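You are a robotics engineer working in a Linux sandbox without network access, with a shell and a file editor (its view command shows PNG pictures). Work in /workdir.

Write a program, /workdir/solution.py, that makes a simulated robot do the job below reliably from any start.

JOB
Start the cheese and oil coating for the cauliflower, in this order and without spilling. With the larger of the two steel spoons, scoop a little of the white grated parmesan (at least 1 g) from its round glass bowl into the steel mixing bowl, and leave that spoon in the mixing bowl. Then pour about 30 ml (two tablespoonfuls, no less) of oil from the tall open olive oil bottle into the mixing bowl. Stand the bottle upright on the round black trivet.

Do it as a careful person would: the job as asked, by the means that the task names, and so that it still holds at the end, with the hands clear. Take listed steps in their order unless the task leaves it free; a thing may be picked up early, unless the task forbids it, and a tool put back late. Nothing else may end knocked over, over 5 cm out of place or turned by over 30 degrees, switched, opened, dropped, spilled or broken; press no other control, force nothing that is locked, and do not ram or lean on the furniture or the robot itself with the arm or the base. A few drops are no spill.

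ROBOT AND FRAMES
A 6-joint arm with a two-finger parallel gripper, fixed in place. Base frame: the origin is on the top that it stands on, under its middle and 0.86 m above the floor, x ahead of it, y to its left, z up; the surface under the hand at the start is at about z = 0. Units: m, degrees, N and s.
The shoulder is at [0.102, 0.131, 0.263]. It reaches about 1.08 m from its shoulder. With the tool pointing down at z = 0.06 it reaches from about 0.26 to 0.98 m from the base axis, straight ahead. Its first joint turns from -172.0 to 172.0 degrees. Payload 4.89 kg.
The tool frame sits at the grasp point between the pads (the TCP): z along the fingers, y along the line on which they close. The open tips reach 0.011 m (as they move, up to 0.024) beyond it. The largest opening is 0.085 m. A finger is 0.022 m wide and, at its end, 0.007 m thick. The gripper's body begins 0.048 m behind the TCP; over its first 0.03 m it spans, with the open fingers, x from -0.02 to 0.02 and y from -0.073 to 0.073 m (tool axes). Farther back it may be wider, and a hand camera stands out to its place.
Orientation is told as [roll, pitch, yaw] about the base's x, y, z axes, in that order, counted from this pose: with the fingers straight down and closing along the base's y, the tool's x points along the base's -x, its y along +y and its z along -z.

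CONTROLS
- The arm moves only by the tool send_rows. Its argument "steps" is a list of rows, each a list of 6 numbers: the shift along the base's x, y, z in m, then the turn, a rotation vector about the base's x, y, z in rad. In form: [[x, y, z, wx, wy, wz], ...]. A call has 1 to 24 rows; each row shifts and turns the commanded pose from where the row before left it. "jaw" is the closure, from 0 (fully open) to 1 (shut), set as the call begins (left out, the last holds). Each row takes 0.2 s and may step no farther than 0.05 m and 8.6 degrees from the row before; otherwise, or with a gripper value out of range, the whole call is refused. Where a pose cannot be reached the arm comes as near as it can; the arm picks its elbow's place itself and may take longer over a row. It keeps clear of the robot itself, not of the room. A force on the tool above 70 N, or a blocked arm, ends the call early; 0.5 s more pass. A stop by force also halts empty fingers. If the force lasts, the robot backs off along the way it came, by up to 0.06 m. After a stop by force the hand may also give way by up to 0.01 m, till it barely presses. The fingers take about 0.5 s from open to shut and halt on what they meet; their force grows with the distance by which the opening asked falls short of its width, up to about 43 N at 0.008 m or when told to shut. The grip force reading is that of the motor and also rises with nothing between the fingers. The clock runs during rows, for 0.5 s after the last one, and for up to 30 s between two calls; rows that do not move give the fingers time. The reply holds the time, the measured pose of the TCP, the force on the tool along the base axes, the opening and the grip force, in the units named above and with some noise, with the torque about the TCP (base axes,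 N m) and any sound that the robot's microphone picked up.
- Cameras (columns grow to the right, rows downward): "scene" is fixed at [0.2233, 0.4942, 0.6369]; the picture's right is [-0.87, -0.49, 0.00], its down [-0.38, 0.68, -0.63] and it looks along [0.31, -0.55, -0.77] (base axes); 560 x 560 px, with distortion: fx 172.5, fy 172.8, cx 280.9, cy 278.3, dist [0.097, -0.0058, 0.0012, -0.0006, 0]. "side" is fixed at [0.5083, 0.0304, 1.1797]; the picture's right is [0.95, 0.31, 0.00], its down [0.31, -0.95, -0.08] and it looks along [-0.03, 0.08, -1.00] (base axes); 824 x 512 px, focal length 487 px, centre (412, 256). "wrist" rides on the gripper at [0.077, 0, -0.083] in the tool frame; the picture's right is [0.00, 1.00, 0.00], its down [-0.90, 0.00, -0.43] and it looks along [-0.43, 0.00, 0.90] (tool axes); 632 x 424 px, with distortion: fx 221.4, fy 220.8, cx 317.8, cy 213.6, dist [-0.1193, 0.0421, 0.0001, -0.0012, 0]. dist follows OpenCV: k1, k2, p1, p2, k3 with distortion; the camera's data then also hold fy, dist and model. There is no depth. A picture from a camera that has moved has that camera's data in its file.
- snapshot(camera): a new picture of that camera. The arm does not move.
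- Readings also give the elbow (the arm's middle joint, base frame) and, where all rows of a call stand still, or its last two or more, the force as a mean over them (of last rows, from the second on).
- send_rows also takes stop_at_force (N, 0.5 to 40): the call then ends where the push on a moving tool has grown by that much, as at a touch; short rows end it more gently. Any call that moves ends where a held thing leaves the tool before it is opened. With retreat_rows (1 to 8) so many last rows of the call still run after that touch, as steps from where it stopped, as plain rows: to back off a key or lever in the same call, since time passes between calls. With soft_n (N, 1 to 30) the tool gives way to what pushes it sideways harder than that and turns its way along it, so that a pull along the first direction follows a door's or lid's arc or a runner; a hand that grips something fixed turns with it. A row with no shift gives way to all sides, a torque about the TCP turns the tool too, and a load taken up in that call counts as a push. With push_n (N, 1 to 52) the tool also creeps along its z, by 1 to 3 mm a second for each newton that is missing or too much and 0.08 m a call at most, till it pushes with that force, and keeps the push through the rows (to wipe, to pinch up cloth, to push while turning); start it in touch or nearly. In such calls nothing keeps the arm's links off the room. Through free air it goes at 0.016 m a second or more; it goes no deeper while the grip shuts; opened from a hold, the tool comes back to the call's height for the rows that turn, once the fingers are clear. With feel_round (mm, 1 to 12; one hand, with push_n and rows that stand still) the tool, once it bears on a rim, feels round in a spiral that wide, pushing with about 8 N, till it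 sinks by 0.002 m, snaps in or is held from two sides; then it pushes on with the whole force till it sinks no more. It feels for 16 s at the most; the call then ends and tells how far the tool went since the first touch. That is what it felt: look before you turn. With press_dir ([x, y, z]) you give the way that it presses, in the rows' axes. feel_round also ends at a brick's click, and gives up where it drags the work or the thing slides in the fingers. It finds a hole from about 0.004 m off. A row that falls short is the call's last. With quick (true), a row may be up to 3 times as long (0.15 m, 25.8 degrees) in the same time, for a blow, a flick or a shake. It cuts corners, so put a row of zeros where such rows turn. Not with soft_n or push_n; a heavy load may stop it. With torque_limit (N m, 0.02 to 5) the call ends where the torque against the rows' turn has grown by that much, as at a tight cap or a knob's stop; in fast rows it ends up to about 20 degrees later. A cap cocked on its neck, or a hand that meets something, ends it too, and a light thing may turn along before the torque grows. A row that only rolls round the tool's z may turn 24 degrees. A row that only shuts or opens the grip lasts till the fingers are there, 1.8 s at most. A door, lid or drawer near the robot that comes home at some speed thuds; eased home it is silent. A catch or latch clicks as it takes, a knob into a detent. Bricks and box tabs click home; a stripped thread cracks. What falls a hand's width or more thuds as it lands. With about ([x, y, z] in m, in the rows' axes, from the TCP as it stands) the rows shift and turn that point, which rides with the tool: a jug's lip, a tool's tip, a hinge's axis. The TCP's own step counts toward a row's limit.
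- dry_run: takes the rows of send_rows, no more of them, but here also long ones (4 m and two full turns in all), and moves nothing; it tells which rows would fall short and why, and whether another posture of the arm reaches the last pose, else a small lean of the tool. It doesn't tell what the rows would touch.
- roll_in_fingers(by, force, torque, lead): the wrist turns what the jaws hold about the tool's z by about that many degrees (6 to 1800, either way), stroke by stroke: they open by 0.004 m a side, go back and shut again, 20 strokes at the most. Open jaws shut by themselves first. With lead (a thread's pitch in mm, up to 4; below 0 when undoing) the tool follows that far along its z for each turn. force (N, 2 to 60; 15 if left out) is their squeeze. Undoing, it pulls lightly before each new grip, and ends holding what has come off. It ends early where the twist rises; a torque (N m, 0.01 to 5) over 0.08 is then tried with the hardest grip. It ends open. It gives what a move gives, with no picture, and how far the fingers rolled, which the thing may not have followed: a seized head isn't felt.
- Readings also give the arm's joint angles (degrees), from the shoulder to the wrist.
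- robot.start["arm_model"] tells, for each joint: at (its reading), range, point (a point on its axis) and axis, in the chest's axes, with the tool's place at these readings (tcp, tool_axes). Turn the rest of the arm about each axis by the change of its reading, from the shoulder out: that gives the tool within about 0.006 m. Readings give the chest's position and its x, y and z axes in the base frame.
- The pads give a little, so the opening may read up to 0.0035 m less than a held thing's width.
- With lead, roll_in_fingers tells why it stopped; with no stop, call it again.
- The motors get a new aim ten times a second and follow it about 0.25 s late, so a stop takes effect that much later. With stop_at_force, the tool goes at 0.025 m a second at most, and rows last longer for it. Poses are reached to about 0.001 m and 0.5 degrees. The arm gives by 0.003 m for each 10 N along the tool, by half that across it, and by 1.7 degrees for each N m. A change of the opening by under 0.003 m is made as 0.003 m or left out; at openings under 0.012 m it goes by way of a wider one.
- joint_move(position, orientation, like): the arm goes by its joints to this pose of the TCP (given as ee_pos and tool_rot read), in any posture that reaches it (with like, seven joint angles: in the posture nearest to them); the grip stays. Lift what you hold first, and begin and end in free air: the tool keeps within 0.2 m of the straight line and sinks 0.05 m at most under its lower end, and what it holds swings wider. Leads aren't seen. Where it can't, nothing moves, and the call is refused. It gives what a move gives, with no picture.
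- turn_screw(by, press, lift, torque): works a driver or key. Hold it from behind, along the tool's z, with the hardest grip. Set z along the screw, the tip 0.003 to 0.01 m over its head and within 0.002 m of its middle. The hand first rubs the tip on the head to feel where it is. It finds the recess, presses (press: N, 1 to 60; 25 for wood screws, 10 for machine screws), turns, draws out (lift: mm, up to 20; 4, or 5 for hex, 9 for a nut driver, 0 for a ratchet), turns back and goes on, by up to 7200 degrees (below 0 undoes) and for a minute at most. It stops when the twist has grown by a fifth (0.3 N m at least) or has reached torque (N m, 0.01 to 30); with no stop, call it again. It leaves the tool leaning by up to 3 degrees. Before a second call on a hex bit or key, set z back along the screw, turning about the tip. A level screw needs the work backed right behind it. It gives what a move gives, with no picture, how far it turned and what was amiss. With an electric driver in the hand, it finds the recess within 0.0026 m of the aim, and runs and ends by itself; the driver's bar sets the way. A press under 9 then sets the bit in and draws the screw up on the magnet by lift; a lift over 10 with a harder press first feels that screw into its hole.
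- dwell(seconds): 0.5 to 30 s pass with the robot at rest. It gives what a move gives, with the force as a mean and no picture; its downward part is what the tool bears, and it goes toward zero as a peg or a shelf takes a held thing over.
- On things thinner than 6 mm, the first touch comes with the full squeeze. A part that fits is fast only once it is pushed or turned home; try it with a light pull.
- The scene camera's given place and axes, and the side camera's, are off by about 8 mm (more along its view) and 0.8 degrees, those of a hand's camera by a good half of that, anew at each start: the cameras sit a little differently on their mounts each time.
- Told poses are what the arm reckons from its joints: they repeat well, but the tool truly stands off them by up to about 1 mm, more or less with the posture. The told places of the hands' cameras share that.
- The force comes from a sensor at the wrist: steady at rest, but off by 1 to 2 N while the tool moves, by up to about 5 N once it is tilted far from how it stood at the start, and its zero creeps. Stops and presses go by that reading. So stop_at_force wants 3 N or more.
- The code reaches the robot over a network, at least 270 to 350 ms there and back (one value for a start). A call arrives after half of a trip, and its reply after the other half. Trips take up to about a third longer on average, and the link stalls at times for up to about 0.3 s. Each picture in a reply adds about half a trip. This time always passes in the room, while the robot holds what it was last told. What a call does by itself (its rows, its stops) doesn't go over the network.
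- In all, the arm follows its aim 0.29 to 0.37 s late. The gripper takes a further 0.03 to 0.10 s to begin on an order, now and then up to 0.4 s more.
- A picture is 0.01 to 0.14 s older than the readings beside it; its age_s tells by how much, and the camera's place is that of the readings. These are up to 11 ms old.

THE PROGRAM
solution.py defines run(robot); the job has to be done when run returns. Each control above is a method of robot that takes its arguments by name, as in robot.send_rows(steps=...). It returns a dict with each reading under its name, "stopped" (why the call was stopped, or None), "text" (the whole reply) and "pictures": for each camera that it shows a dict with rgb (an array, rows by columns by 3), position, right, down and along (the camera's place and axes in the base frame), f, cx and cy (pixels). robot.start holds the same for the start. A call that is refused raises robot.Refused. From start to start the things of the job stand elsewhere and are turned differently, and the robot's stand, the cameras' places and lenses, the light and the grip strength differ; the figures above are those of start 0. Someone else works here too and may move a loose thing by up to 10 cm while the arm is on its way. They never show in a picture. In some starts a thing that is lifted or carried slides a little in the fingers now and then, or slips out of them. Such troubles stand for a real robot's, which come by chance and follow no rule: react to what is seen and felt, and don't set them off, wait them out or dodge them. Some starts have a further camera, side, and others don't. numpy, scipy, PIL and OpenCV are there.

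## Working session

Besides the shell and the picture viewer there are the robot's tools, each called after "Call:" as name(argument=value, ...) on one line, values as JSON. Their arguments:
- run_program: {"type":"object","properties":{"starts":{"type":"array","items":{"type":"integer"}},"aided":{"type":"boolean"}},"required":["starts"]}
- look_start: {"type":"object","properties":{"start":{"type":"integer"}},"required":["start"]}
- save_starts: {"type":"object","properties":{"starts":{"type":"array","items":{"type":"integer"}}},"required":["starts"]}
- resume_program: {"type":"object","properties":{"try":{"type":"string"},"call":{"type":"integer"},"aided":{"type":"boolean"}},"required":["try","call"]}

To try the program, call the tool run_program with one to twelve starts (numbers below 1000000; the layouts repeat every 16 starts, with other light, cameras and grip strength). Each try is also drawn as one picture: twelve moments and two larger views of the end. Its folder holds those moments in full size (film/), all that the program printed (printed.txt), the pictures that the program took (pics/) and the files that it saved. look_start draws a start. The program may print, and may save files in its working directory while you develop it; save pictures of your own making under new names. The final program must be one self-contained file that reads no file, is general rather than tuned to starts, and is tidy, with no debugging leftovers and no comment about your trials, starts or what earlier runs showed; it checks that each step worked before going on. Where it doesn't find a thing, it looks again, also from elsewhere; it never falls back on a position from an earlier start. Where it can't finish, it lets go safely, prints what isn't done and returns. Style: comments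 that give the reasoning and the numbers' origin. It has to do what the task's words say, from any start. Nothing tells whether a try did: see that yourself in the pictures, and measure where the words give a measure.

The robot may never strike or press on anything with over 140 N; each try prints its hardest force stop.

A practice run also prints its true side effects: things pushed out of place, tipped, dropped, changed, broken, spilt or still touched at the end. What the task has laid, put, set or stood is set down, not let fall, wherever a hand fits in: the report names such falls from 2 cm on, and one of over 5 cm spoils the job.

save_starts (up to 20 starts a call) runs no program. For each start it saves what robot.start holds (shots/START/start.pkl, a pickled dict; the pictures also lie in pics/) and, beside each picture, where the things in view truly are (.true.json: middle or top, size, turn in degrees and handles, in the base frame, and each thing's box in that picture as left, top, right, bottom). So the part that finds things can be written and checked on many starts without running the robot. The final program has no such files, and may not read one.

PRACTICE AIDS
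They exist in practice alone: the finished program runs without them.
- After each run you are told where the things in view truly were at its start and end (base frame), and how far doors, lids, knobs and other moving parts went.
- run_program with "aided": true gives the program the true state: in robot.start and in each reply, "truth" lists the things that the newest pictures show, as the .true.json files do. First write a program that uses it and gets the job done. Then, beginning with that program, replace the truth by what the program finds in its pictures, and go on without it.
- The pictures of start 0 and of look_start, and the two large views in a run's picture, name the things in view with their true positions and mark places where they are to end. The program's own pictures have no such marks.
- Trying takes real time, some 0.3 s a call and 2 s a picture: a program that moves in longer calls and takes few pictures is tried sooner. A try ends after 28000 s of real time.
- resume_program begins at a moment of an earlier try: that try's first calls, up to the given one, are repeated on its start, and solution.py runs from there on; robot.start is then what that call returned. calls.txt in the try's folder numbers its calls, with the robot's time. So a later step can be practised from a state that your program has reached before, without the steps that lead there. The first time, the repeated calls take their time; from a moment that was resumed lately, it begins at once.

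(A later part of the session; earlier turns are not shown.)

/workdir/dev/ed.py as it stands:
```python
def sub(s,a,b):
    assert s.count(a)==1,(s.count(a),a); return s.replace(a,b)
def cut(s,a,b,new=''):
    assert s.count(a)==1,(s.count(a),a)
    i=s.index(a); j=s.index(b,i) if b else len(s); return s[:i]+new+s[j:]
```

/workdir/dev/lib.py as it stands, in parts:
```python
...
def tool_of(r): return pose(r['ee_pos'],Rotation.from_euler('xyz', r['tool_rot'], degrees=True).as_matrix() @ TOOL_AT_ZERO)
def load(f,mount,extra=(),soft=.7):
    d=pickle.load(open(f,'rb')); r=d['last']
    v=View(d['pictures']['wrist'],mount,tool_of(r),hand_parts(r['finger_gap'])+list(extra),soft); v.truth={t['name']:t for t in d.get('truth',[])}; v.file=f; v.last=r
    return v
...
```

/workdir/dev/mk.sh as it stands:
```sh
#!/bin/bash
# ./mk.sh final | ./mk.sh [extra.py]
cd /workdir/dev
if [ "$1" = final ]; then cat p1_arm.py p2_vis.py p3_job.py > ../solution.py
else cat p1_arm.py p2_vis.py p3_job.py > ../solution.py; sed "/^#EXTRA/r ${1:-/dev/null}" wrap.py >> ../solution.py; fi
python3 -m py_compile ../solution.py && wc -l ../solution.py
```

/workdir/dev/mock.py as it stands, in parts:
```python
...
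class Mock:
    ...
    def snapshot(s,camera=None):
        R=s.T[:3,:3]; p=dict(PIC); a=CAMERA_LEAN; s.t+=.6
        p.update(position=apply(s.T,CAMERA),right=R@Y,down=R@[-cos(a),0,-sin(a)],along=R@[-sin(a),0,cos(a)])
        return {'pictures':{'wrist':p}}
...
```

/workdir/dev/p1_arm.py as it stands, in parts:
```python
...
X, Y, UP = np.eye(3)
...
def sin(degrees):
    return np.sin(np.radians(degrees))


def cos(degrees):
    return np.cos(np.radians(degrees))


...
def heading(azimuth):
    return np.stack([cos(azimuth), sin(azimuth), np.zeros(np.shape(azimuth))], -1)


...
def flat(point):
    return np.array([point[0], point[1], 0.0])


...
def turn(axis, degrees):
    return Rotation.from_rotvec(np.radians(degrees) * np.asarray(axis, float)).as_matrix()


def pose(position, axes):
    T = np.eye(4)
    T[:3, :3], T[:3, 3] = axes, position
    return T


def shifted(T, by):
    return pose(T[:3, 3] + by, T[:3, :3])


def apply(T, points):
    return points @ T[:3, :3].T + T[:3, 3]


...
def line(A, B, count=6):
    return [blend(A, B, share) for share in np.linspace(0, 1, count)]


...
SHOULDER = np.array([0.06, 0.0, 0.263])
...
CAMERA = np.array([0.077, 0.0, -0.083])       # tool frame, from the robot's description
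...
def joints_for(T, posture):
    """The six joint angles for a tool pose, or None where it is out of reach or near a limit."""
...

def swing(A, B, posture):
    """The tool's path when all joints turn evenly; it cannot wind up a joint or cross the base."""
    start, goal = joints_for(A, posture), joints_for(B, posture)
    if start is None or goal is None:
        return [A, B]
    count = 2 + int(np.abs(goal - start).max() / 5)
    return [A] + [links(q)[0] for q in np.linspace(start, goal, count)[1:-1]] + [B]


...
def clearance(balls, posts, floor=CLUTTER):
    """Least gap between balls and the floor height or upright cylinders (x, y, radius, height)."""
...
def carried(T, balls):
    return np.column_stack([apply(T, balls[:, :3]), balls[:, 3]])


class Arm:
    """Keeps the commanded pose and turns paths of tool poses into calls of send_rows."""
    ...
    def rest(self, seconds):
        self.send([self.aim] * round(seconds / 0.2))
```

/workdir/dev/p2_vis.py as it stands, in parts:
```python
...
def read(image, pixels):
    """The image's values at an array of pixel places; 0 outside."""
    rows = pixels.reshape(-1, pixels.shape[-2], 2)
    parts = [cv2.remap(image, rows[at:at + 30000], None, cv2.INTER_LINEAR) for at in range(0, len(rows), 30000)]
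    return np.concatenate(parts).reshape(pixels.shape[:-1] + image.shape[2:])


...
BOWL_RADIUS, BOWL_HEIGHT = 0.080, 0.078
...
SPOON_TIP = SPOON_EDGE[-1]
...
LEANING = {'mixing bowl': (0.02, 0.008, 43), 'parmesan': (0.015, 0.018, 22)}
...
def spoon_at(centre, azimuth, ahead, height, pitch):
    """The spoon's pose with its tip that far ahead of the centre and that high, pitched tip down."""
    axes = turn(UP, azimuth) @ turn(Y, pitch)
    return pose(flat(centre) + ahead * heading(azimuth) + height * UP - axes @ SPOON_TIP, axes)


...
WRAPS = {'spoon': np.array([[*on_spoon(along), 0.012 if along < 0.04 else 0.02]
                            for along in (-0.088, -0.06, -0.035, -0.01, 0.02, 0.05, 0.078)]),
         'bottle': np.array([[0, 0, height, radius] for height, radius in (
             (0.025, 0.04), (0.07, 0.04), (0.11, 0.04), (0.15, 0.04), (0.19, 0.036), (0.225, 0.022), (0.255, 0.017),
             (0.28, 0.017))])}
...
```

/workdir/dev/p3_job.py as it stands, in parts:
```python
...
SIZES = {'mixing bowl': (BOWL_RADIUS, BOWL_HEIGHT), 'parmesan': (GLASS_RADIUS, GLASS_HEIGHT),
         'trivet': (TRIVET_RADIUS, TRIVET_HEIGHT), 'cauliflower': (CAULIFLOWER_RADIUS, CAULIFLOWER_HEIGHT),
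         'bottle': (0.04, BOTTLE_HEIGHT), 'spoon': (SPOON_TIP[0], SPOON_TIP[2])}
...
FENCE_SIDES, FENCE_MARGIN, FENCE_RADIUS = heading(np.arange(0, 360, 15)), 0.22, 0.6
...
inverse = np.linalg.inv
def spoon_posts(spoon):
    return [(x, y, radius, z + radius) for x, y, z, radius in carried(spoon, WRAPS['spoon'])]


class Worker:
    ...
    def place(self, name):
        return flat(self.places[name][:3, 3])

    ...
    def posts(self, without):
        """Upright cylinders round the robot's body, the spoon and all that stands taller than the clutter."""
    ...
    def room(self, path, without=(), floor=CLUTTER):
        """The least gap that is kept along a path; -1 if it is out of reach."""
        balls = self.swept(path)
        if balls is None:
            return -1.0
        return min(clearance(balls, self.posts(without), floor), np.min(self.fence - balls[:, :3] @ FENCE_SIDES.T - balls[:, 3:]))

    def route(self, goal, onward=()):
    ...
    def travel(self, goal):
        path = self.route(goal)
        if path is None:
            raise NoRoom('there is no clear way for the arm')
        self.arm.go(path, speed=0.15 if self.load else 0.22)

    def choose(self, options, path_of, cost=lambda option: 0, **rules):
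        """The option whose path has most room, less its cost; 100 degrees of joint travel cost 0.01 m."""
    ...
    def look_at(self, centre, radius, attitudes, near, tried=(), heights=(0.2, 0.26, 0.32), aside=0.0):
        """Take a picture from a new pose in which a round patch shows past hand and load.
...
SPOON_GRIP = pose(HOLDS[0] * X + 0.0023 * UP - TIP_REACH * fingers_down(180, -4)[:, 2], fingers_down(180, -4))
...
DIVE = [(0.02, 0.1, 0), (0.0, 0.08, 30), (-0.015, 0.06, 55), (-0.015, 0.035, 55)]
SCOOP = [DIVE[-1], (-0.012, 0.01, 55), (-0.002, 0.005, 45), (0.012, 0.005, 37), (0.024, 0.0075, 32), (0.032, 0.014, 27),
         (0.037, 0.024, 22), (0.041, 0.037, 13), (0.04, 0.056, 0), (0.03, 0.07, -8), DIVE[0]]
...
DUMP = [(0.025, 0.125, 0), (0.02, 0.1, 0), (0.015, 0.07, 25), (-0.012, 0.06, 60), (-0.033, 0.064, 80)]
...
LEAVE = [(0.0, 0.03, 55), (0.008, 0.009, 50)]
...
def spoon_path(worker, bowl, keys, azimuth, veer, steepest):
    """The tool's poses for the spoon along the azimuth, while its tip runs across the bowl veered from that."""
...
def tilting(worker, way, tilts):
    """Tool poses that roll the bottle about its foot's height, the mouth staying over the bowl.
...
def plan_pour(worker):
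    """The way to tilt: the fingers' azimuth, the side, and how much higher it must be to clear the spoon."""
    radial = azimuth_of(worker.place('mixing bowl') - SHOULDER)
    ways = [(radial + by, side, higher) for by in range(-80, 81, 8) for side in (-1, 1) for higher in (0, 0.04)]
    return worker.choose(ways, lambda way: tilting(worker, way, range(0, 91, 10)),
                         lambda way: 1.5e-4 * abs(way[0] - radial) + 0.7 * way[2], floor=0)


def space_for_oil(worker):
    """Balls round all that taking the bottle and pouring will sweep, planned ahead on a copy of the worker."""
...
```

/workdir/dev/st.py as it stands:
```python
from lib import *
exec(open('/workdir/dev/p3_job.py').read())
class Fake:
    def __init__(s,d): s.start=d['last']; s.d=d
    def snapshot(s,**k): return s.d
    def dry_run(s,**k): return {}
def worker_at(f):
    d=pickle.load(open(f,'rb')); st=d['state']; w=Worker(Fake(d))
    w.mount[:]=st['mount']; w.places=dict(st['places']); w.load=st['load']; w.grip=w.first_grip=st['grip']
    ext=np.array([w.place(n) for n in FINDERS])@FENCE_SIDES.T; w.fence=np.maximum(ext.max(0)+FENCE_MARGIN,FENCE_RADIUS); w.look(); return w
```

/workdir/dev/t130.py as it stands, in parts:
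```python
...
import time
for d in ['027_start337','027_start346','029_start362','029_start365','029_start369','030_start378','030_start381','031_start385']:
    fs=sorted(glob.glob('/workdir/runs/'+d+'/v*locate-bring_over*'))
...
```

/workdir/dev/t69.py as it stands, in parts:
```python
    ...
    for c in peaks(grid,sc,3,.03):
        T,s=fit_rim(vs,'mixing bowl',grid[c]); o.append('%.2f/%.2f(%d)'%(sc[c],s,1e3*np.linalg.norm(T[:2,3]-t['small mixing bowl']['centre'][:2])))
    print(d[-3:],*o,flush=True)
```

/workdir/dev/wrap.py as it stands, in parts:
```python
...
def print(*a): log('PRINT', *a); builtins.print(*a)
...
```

View /tmp/a.png

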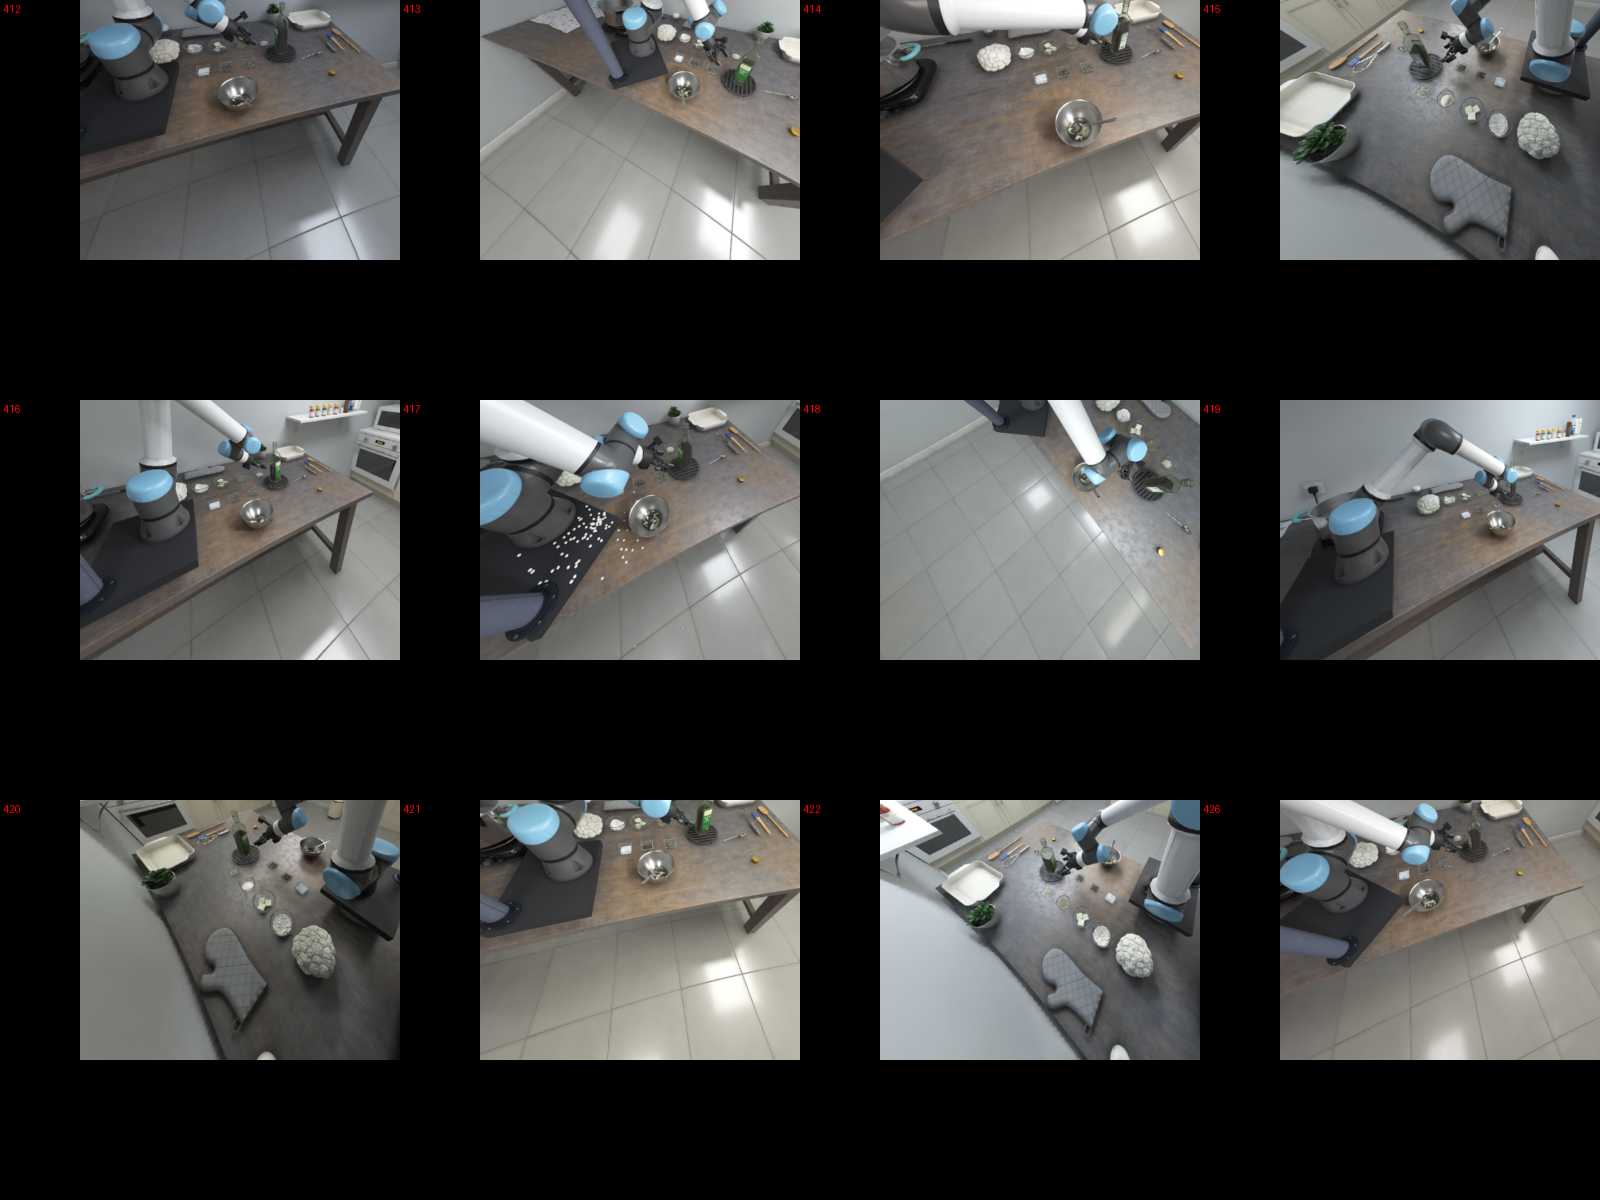

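View /tmp/b.png

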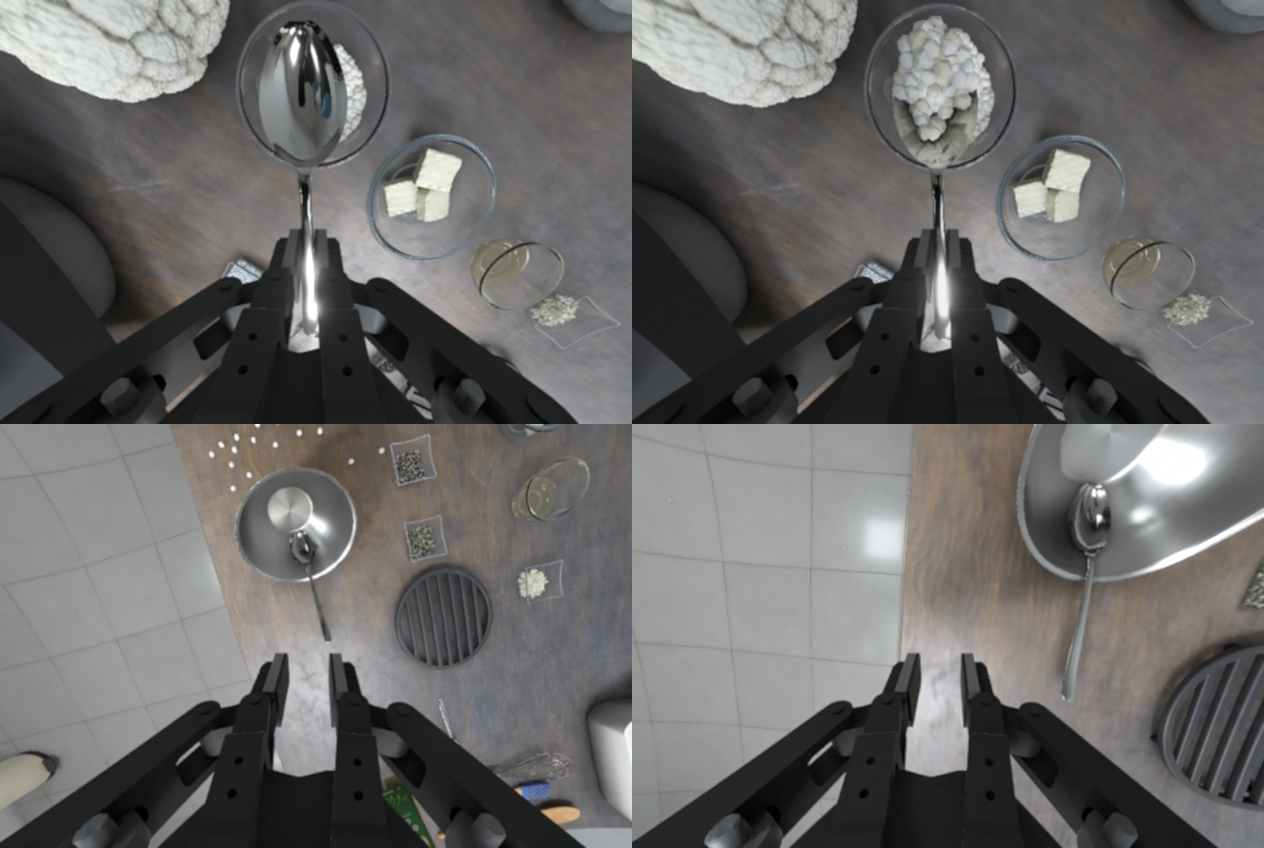

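```bash
cd /workdir/dev; cat p1_arm.py > ../solution.py; cat >> ../solution.py <<'E'

def run(robot):
    print(robot.start['text'][:700])
    arm = Arm(robot)
    robot.snapshot(camera='wrist')
    arm.rest(1.0)
    print('gap', arm.gap, arm.reply['gripper_force'])
    robot.snapshot(camera='wrist')
E
```

```text
(no output)
```

Call:
resume_program(try="040_start417", call=57)

```text
start 417: the program ran to its end; ended at 122 s after 3 calls; force stops 0; side effects: spilled 3 ml or g; spoon is still touched; something was spilt; picture: runs/041_start417/film.png
truly, at the start (base frame, m): spoon middle [0.376, -0.484, 0.009], turned -54.0 degrees; parmesan bowl middle [0.377, 0.103, 0.022], turned -45.0 degrees; small mixing bowl middle [0.21, -0.305, 0.039], turned -33.0 degrees; olive oil bottle middle [0.659, -0.671, 0.144], turned -125.0 degrees; trivet middle [0.533, -0.329, 0.009], turned -46.0 degrees; glass oil cup middle [0.551, -0.086, 0.022], turned -45.0 degrees; butter pat middle [0.472, -0.002, 0.016]; butter pat middle [0.47, 0.031, 0.022]; butter bowl middle [0.459, 0.008, 0.021], turned -45.0 degrees; butter pat middle [0.442, 0.008, 0.011]; garlic dish middle [0.645, -0.184, 0.012], turned -47.0 degrees; seasoning dish middle [0.424, -0.238, 0.012], turned -46.0 degrees; pepper dish middle [0.344, -0.149, 0.012], turned -45.0 degrees
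truly, at the end (base frame, m): spoon middle [0.057, -0.23, 0.236], turned 39.0 degrees; parmesan bowl middle [0.377, 0.103, 0.022], turned -45.0 degrees; small mixing bowl middle [0.21, -0.305, 0.039], turned -33.0 degrees; olive oil bottle middle [0.659, -0.671, 0.144], turned -125.0 degrees; trivet middle [0.533, -0.329, 0.009], turned -46.0 degrees; salt dish middle [0.269, -0.071, 0.012], turned -46.0 degrees; pepper dish middle [0.344, -0.149, 0.012], turned -45.0 degrees; seasoning dish middle [0.424, -0.238, 0.012], turned -46.0 degrees
truly, parts that move: dial turns from 0 (shut) to 355 (open) degrees: 0 at the start, 0 to 0 on the way, 0 at the end
time: 118.8
ee_pos: [0.0482, -0.2334, 0.2477]
tool_rot: [0.0, 6.1, -130.2]
force: [-0.3, 0.2, 0.0]
torque: [-0.06, -0.02, 0.02]
finger_gap: 0.0024
gripper_force: 24.9
joint angles: [-128.1, -38.1, 0.0, 142.6, 98.5, 89.8, 2.1]
elbow: [0.227, 0.2019, 0.5982]
joints allow a turn about the tool's z of: [170.0, -170.0]
the upper arm leant on something, up to 14 N
chest position: [0.0001, -0.0, 0.2632]
chest axes: [[1.0, 0.0, 0.0], [0.0, 1.0, 0.0], [0.0, 0.0, 1.0]]
gap 0.0024 25.3
```

```bash
cd /workdir; cp dev/final_v15.py solution.py; ls runs/041_start417/pics
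```

```text
073_wrist.json
073_wrist.png
075_wrist.json
075_wrist.png
```

```bash
cd /workdir; grep -n "^SPOON_TIP\|^WRAPS" -A3 dev/p2_vis.py | cut -c1-170; timeout 200 python3 - <<'E'
import glob,re,collections
n=0;hits=collections.defaultdict(list)
for f in sorted(glob.glob('runs/02[6-9]_start*/v*.pkl')+glob.glob('runs/03[019]_start*/v*.pkl')):
    b=open(f,'rb').read(); n+=1
    for m in set(re.findall(rb'the [a-z ]{3,20} leant on[ -~]{0,40}',b)): hits[f.split('/')[1]].append((f.split('/')[2],m[:60]))
print(n)
for k,v in hits.items(): print(k,v[:3])
E
```

```text
176:SPOON_TIP = SPOON_EDGE[-1]
177-ROCKED = 15                                   # degrees: it also comes to rest rolled this far to either side
178-FACE_DOWN = pose(0.019 * UP, turn(Y, 2.5) @ turn(X, 180))     # after a fall it may lie on its tip and the arch of its neck
179-# How it rests with its handle on a bowl's rim: the tip's m past the middle and over the table, and the pitch.
--
239:WRAPS = {'spoon': np.array([[*on_spoon(along), 0.012 if along < 0.04 else 0.02]
240-                            for along in (-0.088, -0.06, -0.035, -0.01, 0.02, 0.05, 0.078)]),
241-         'bottle': np.array([[0, 0, height, radius] for height, radius in (
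242-             (0.025, 0.04), (0.07, 0.04), (0.11, 0.04), (0.15, 0.04), (0.19, 0.036), (0.225, 0.022), (0.255, 0.017),
3953
```

View /workdir/runs/041_start417/pics/073_wrist.png

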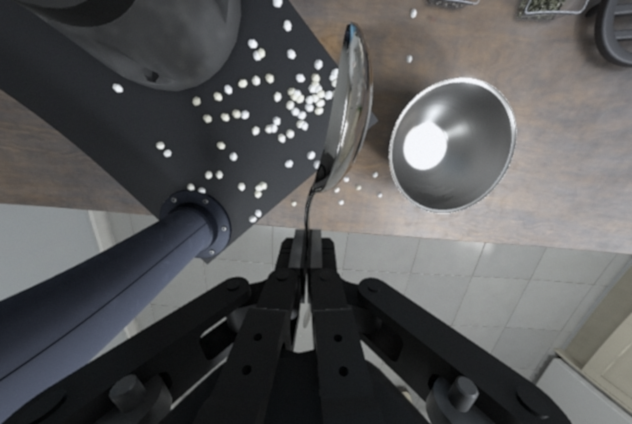

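```bash
cd /workdir/dev; cat > t132.py <<'E'
from st import *
import json
def tool_from(f):
    c=json.load(open(f)); r,d,a=(np.array(c[k]) for k in ('right','down','along'))
    x=-.9026*d-.4305*a; z=-.4305*d+.9026*a; R=Rotation.from_matrix(np.column_stack([x,r,z])).as_matrix()
    return pose(np.array(c['position'])-R@CAMERA,R)
A=tool_from('/workdir/runs/040_start417/pics/065_wrist.json'); B=tool_of(dict(ee_pos=[0.0482,-0.2334,0.2477],tool_rot=[0,6.1,-130.2]))
print(A[:3,3],joints_for(A,1),joints_for(B,1),SPOON_TIP)
for height,inward in ((0,0),(.2,0),(.28,0),(.36,0),(.3,.12)):
    up,over=(shifted(T,max(height-T[2,3],0)*UP-inward*flat(T[:3,3])) for T in (A,B))
    path=line(A,up)[1:]+swing(up,over,1)[1:]+line(over,B)[1:]; out=[]
    for T in path:
        q=joints_for(T,1)
        if q is None: continue
        p=apply(T@inverse(SPOON_GRIP),SPOON_TIP)-SHOULDER; left=heading(q[0]+90)
        out.append((round(float(np.linalg.norm(p-(p@left)*left)),3),round(float(p@left),3),round(float(p[2]),3),int(q[0])))
    print(height,inward,'min (dist to axis, along axis, dz, q1)',min(out),'last',out[-1])
E
python3 t132.py
python3 - <<'E'
from PIL import Image
Image.open('/workdir/runs/041_start417/film.png').save('/tmp/a.png')
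E
```

```text
[0.3612 0.0154 0.1129] [-28.0116  -6.5921 153.6138 145.6143  85.0094  72.4106] [-128.1561  -38.1212  142.6592   98.4419   89.7829    2.0324] [0.0947 0.     0.014 ]
0 0 min (dist to axis, along axis, dz, q1) (0.085, 0.139, -0.024, -128) last (0.085, 0.139, -0.024, -128)
0.2 0 min (dist to axis, along axis, dz, q1) (0.085, 0.139, -0.024, -128) last (0.085, 0.139, -0.024, -128)
0.28 0 min (dist to axis, along axis, dz, q1) (0.082, 0.139, -0.004, -128) last (0.085, 0.139, -0.024, -128)
0.36 0 min (dist to axis, along axis, dz, q1) (0.082, 0.139, -0.001, -128) last (0.085, 0.139, -0.024, -128)
0.3 0.12 min (dist to axis, along axis, dz, q1) (0.058, 0.123, 0.029, -134) last (0.085, 0.139, -0.024, -128)
```

View /tmp/a.png

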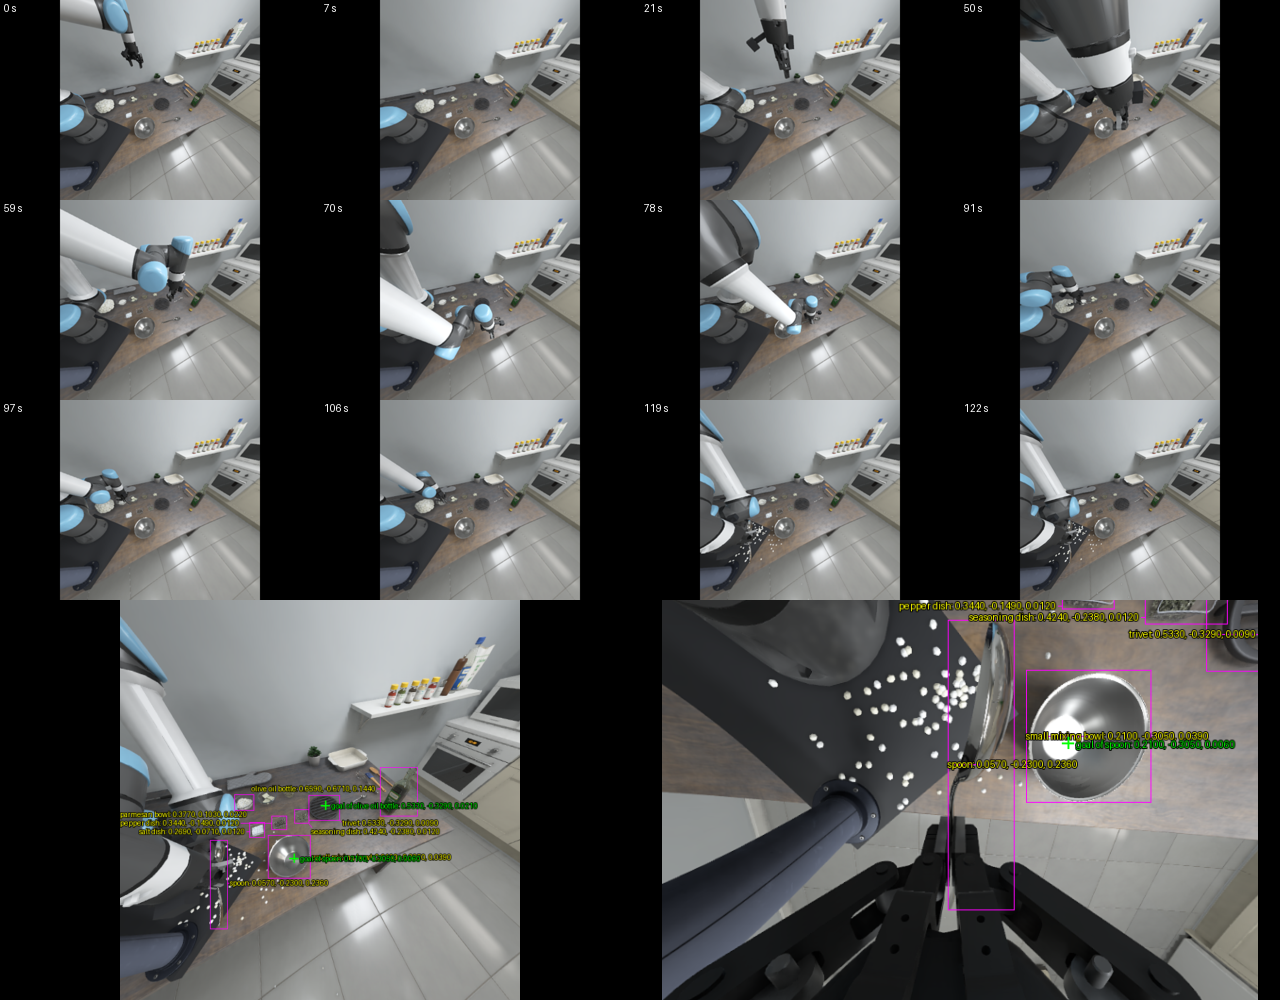

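```bash
cd /workdir/dev; cp p1_arm.py p1_arm_v15.py; cp p3_job.py p3_job_v15.py; PYTHONPATH=. python3 - <<'E'
from ed import *
s=open('p1_arm.py').read()
s=sub(s,'''def swing(A, B, posture):''','''def off_upper_arm(balls, q):
    """Least gap between balls and the upper arm, whose housing, 0.13 m thick and long, stands 0.138 m beside the column."""
    root, along = SHOULDER + 0.138 * heading(q[0] + 90), sin(q[1]) * heading(q[0]) + cos(q[1]) * UP
    centres, radii = root + np.outer([0, 0.09, 0.17, 0.25], along), [0.09, 0.07, 0.065, 0.065]
    return np.min(np.linalg.norm(balls[:, None, :3] - centres, axis=2) - balls[:, 3:] - radii)


def swing(A, B, posture):''')
open('p1_arm.py','w').write(s)
s=open('p3_job.py').read()
s=sub(s,'''        return min(clearance(balls, self.posts(without), floor), np.min(self.fence - balls[:, :3] @ FENCE_SIDES.T - balls[:, 3:]))
''','''        gaps = [clearance(balls, self.posts(without), floor), np.min(self.fence - balls[:, :3] @ FENCE_SIDES.T - balls[:, 3:])]
        if self.load:                         # the robot keeps its hand clear of itself, but knows nothing of the load
            load = carried(inverse(self.grip), WRAPS[self.load])
            gaps += [off_upper_arm(carried(T, load), joints_for(T, self.arm.posture)) for T in path]
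        return min(gaps)
''')
open('p3_job.py','w').write(s)
E
cat >> t132.py <<'E'
print('gap at the look pose', off_upper_arm(carried(B@inverse(SPOON_GRIP),WRAPS['spoon']),joints_for(B,1)))
E
python3 t132.py | tail -1
cat > t133.py <<'E'
from st import *
# whole carry chain for every layout, from logged states: least gap of the load to the upper arm, and whether plans exist
seen=set()
for d in ['/workdir/runs/039_start385','/workdir/runs/039_start410','/workdir/runs/039_start381','/workdir/runs/027_start337']+sorted(glob.glob('/workdir/runs/03[01]_start*')):
    n=int(d[-3:])%16
    if n in seen and n not in (1,10,13): continue
    seen.add(n); out=[]
    def go(path,*a,**k):
        T=path[-1]; w.arm.aim=w.arm.tool=T; w.arm.joints=joints_for(T,w.arm.posture)
        ld=carried(inverse(w.grip),WRAPS[w.load])
        out.append('%.2f/%.2f'%(min(off_upper_arm(carried(T,ld),joints_for(T,w.arm.posture)) for T in path),max(T[2,3] for T in path))); return True
    try:
        w=worker_at(sorted(glob.glob(d+'/v*_scoop*'))[0]); w.arm.go=go; w.look=lambda: w.view; w.load='spoon'
        for bowl,keys,pitches in (('mixing bowl',DUMP+LEAVE,(80,68,60)),('parmesan',DIVE+SCOOP,(90,))):
            opts=list(product(range(0,360,10),(0,),pitches)); pf=lambda way: spoon_path(w,bowl,keys,*way)
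            later=space_for_oil(w)
            def cost(az,_,steep):
                sp=spoon_at(w.place('mixing bowl'),az,*LEANING['mixing bowl']); return (.5*max(.05-clearance(later,spoon_posts(sp),floor=-1),0)-steep/500)*(bowl!='parmesan')
            way=w.choose(opts,pf,lambda way: cost(*way),without=[bowl],floor=-1); near=pf(way)[0]; out.append(str(way))
            r,h=SIZES[bowl]; w.look_at(w.place(bowl)+h*UP,r,[turn(UP,by)@near[:3,:3] for by in range(-60,61,15)],near)
            w.travel(near); go(pf(way)); go([near]); out.pop()
        w=worker_at(sorted(glob.glob(d+'/v*take_bottle*'))[-1]); w.arm.go=go; w.look=lambda: w.view
        p=plan_pour(w); near=tilting(w,p,[0])[0]; out.append('pour')
        w.look_at(w.place('mixing bowl')+BOWL_HEIGHT*UP,BOWL_RADIUS,[turn(UP,by)@near[:3,:3] for by in range(-60,61,15)],near)
        w.travel(near); go(tilting(w,p,range(0,91,10)))
        print(n,d[-3:],*out)
    except (Trouble,IndexError,KeyError) as e: print(n,d[-3:],'FAIL',repr(e),out)
E
ls ../runs/039_start385 | grep pkl | sed 's/v[0-9]*_//' | sort | uniq -c | tr '\n' ' '; timeout 400 python3 t133.py
```

```text
gap at the look pose -0.00826876311845555
      1 __init__-_init2.pkl       3 bring_over-scoop.pkl       2 bring_over-tip_out.pkl       1 check_bottle-first_readings.pkl       1 check_bottle-set_on_trivet.pkl       2 check_bottle-take_bottle.pkl       2 grasp_spoon-<genexpr>.pkl       5 locate-bring_over.pkl       1 locate-come_to_pour.pkl       1 locate-leave_in_bowl.pkl       2 locate-set_on_trivet.pkl       1 pick_spoon-add_cheese.pkl      15 read-_gread2.pkl       2 scoop-spoon_over.pkl       3 search_bottle-add_oil.pkl       6 search_spoon-add_cheese.pkl       1 set_on_trivet-add_oil.pkl       1 start.pkl       7 survey-_run_module_as_main.pkl       2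 take_bottle-add_oil.pkl       3 tip_out-tip_out.pkl 1 385 (50, 0, 80) 0.19/0.25 0.20/0.25 0.20/0.17 (80, 0, 90) 0.20/0.15 0.19/0.15 0.19/0.16 pour 0.29/0.28 0.23/0.26 0.23/0.26
10 410 (350, 0, 80) 0.08/0.19 0.08/0.19 0.16/0.17 (80, 0, 90) 0.16/0.15 0.19/0.15 0.19/0.16 pour 0.25/0.25 0.24/0.26 0.24/0.26
13 381 (50, 0, 80) 0.20/0.19 0.21/0.19 0.21/0.17 (80, 0, 90) 0.21/0.16 0.20/0.16 0.20/0.16 pour 0.29/0.25 0.23/0.25 0.23/0.25
1 337 (50, 0, 80) 0.19/0.19 0.20/0.19 0.20/0.18 (80, 0, 90) 0.20/0.15 0.19/0.15 0.19/0.16 pour 0.28/0.28 0.23/0.28 0.23/0.26
2 370 (220, 0, 80) 0.31/0.19 0.31/0.19 0.35/0.17 (220, 0, 90) 0.46/0.16 0.48/0.16 0.46/0.16 pour 0.43/0.25 0.37/0.36 0.35/0.25
3 371 (260, 0, 80) 0.49/0.18 0.51/0.18 0.40/0.18 (280, 0, 90) 0.51/0.15 0.50/0.15 0.47/0.16 pour 0.28/0.30 0.28/0.26 0.40/0.26
4 372 (60, 0, 80) 0.22/0.19 0.18/0.19 0.18/0.17 (120, 0, 90) 0.18/0.15 0.22/0.15 0.22/0.16 pour 0.23/0.26 0.23/0.25 0.25/0.25
5 373 (110, 0, 80) 0.12/0.18 0.13/0.18 0.18/0.18 (120, 0, 90) 0.16/0.15 0.16/0.15 0.21/0.16 pour 0.26/0.28 0.24/0.25 0.24/0.25
6 374 (90, 0, 80) 0.15/0.18 0.17/0.18 0.20/0.17 (120, 0, 90) 0.20/0.15 0.21/0.15 0.21/0.16 pour 0.22/0.25 0.22/0.25 0.23/0.25
7 375 (110, 0, 80) 0.48/0.19 0.46/0.19 0.45/0.18 (220, 0, 90) 0.46/0.15 0.49/0.15 0.49/0.16 pour 0.50/0.28 0.45/0.28 0.45/0.26
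8 376 (160, 0, 80) 0.39/0.19 0.46/0.19 0.43/0.17 (240, 0, 90) 0.43/0.15 0.43/0.15 0.44/0.16 pour 0.39/0.27 0.39/0.25 0.41/0.25
9 377 (220, 0, 80) 0.47/0.18 0.47/0.18 0.36/0.17 (220, 0, 90) 0.47/0.15 0.47/0.15 0.46/0.16 pour 0.47/0.28 0.38/0.28 0.36/0.26
10 378 FAIL NoRoom('there is no clear way for the arm') ['(350, 0, 80)', '0.19/0.19']
11 379 (170, 0, 80) 0.49/0.18 0.47/0.18 0.41/0.18 (220, 0, 90) 0.47/0.15 0.49/0.15 0.48/0.16 pour 0.47/0.28 0.43/0.28 0.43/0.26
12 380 (60, 0, 80) 0.26/0.19 0.19/0.19 0.19/0.17 (120, 0, 90) 0.19/0.15 0.23/0.15 0.23/0.15 pour 0.22/0.26 0.22/0.25 0.23/0.25
13 381 (50, 0, 80) 0.20/0.25 0.21/0.25 0.21/0.17 (80, 0, 90) 0.21/0.15 0.20/0.15 0.20/0.16 pour 0.29/0.25 0.23/0.25 0.23/0.25
14 382 (210, 0, 80) 0.51/0.19 0.53/0.19 0.41/0.17 (220, 0, 90) 0.53/0.16 0.51/0.16 0.50/0.16 pour 0.51/0.28 0.47/0.28 0.44/0.25
15 383 (70, 0, 80) 0.21/0.19 0.18/0.19 0.18/0.17 (110, 0, 90) 0.15/0.15 0.15/0.15 0.21/0.16 pour 0.25/0.28 0.25/0.26 0.25/0.26
0 384 (120, 0, 80) 0.17/0.18 0.21/0.18 0.23/0.18 (120, 0, 90) 0.23/0.14 0.20/0.14 0.20/0.17 pour 0.22/0.25 0.22/0.28 0.25/0.26
1 385 (50, 0, 80) 0.19/0.19 0.20/0.19 0.20/0.17 (80, 0, 90) 0.20/0.15 0.19/0.15 0.19/0.16 pour 0.29/0.28 0.23/0.26 0.23/0.26
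```

```bash
cd /workdir/dev; cat > t134.py <<'E'
from st import *
rng=np.random.default_rng(int(sys.argv[1])); t0=time.time()
DS=['030_start378','039_start410','039_start385','039_start381']
for k in range(40):
    if time.time()-t0>150: break
    d='/workdir/runs/'+DS[k%4]; out=[]
    def go(path,*a,**kk):
        T=path[-1]; w.arm.aim=w.arm.tool=T; w.arm.joints=joints_for(T,w.arm.posture)
        out.append('%.3f'%w.room(path,without=['mixing bowl'],floor=-1)); return True
    w=worker_at(sorted(glob.glob(d+'/v*_scoop*'))[0]); w.arm.go=go; w.look=lambda: w.view; w.load='spoon'
    while True:
        by=(rng.uniform(0,.1) if k>=4 else 0)*heading(rng.uniform(0,360)); p=w.place('mixing bowl')+by
        if p[1]<-.28 or p[0]>.27: break     # off the plate
    bowl,keys='mixing bowl',DUMP+LEAVE
    later=space_for_oil(w)
    def cost(az,_,steep):
        sp=spoon_at(w.place('mixing bowl'),az,*LEANING['mixing bowl']); return .5*max(.05-clearance(later,spoon_posts(sp),floor=-1),0)-steep/500
    pf=lambda way: spoon_path(w,bowl,keys,*way)
    plan=lambda: w.choose(list(product(range(0,360,10),(0,),(80,68,60))),pf,lambda way: cost(*way),without=[bowl],floor=-1)
    try:
        near=pf(plan())[0]; att=[turn(UP,b)@near[:3,:3] for b in range(-60,61,15)]
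        w.look_at(w.place(bowl)+BOWL_HEIGHT*UP,BOWL_RADIUS,att,near); out.append(str(np.round(w.arm.joints).astype(int)[[0,5]]))
        if k>=4:
            w.places[bowl]=shifted(w.places[bowl],by); w.look_at(w.place(bowl)+BOWL_HEIGHT*UP,BOWL_RADIUS,att,near)
        way=plan(); out.append(str(way)); w.travel(pf(way)[0]); go(pf(way))
        print(d[-3:],p[:2].round(2),*out)
    except Trouble as e: print(d[-3:],p[:2].round(2),'FAIL',repr(e),out)
E
python3 t134.py 1 > /tmp/o1 & python3 t134.py 2 > /tmp/o2; wait; cat /tmp/o1; grep -c . /tmp/o2; grep FAIL /tmp/o2
```

```text
378 [ 0.22 -0.28] 0.032 [-98 106] (50, 0, 68) 0.038 0.038
410 [ 0.21 -0.28] 0.028 [-70 134] (350, 0, 80) 0.013 0.013
385 [ 0.21 -0.3 ] 0.026 [-84  76] (50, 0, 80) 0.042 0.028
381 [ 0.21 -0.31] 0.031 [-84  76] (50, 0, 80) 0.042 0.023
378 [ 0.27 -0.27] 0.032 [-98 106] 0.042 (60, 0, 80) 0.063 0.039
410 [ 0.14 -0.3 ] 0.028 [-70 134] 0.040 (340, 0, 80) 0.010 -0.005
385 [ 0.22 -0.33] 0.026 [-84  76] 0.091 (50, 0, 80) 0.047 0.045
381 [ 0.18 -0.3 ] 0.031 [-84  76] 0.080 (50, 0, 80) 0.023 0.002
378 [ 0.26 -0.29] 0.032 [-98 106] 0.017 (60, 0, 80) 0.036 0.037
410 [ 0.2  -0.38] 0.028 [-70 134] 0.040 (320, 0, 80) -0.007 -0.009
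385 [ 0.23 -0.31] 0.026 [-84  76] 0.091 (60, 0, 80) 0.057 0.014
381 [ 0.22 -0.37] 0.031 [-84  76] 0.014 (50, 0, 80) 0.004 0.052
378 [ 0.27 -0.31] 0.032 [-98 106] 0.022 (60, 0, 80) 0.038 0.049
410 [ 0.21 -0.28] 0.028 [-70 134] 0.040 (50, 0, 80) 0.034 0.029
385 [ 0.25 -0.29] 0.026 [-84  76] 0.029 (60, 0, 80) 0.029 0.027
381 [ 0.25 -0.36] 0.031 [-84  76] 0.028 (60, 0, 80) 0.028 0.055
378 [ 0.13 -0.29] 0.032 [-98 106] 0.021 (340, 0, 80) 0.020 0.002
410 [ 0.21 -0.33] 0.028 [-70 134] 0.027 (60, 0, 80) 0.000 0.018
385 [ 0.22 -0.32] 0.026 [-84  76] 0.091 (50, 0, 80) 0.048 0.036
381 [ 0.22 -0.38] 0.031 [-84  76] 0.017 (50, 0, 80) 0.009 0.056
378 [ 0.22 -0.3 ] 0.032 [-98 106] 0.024 (50, 0, 68) 0.027 0.047
410 [ 0.27 -0.35] 0.028 [-70 134] 0.040 (10, 0, 80) 0.027 0.046
385 [ 0.13 -0.29] 0.026 [-84  76] 0.090 (170, 0, 60) 0.079 -0.005
381 [ 0.24 -0.31] 0.031 [-84  76] 0.099 (60, 0, 80) 0.061 0.018
378 [ 0.2  -0.35] 0.032 [-98 106] 0.017 (50, 0, 80) 0.017 0.040
410 [ 0.2 -0.3] 0.028 [-70 134] 0.040 (50, 0, 80) 0.035 0.022
385 [ 0.29 -0.32] 0.026 [-84  76] 0.044 (70, 0, 80) 0.044 0.045
381 [ 0.19 -0.31] 0.031 [-84  76] 0.090 (50, 0, 80) 0.034 0.012
378 [ 0.27 -0.28] 0.032 [-98 106] 0.042 (30, 0, 80) 0.044 0.042
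410 [ 0.27 -0.32] 0.028 [-70 134] 0.025 (60, 0, 80) 0.013 0.053
385 [ 0.27 -0.36] 0.026 [-84  76] 0.040 (70, 0, 80) 0.040 0.050
381 [ 0.28 -0.28] 0.031 [-84  76] 0.026 (350, 0, 80) 0.023 0.030
378 [ 0.26 -0.28] 0.032 [-98 106] 0.042 (60, 0, 80) 0.057 0.029
410 [ 0.21 -0.29] 0.028 [-70 134] 0.040 (50, 0, 80) 0.037 0.026
385 [ 0.21 -0.34] 0.026 [-84  76] 0.091 (50, 0, 80) 0.042 0.038
381 [ 0.15 -0.28] FAIL NoRoom('no pose of the arm has room for the next move') ['0.031', '[-84  76]', '0.063']
378 [ 0.16 -0.35] 0.032 [-98 106] 0.030 (40, 0, 80) 0.011 0.012
410 [ 0.22 -0.31] 0.028 [-70 134] 0.030 (340, 0, 80) 0.008 0.008
385 [ 0.18 -0.28] 0.026 [-84  76] 0.086 (50, 0, 80) 0.012 0.006
381 [ 0.14 -0.29] 0.031 [-84  76] 0.061 (230, 0, 60) 0.017 -0.004
40
```

```bash
cd /workdir/dev; ./mk.sh final; cp ../solution.py final_v16.py; diff final_v15.py final_v16.py; awk '{ if (length($0)>m) m=length($0) } END {print m}' ../solution.py
```

```text
1894 ../solution.py
174a175,181
> def off_upper_arm(balls, q):
>     """Least gap between balls and the upper arm, whose housing, 0.13 m thick and long, stands 0.138 m beside the column."""
>     root, along = SHOULDER + 0.138 * heading(q[0] + 90), sin(q[1]) * heading(q[0]) + cos(q[1]) * UP
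>     centres, radii = root + np.outer([0, 0.09, 0.17, 0.25], along), [0.09, 0.07, 0.065, 0.065]
>     return np.min(np.linalg.norm(balls[:, None, :3] - centres, axis=2) - balls[:, 3:] - radii)
> 
> 
1067c1074,1078
<         return min(clearance(balls, self.posts(without), floor), np.min(self.fence - balls[:, :3] @ FENCE_SIDES.T - balls[:, 3:]))
---
>         gaps = [clearance(balls, self.posts(without), floor), np.min(self.fence - balls[:, :3] @ FENCE_SIDES.T - balls[:, 3:])]
>         if self.load:                         # the robot keeps its hand clear of itself, but knows nothing of the load
>             load = carried(inverse(self.grip), WRAPS[self.load])
>             gaps += [off_upper_arm(carried(T, load), joints_for(T, self.arm.posture)) for T in path]
>         return min(gaps)
131
```

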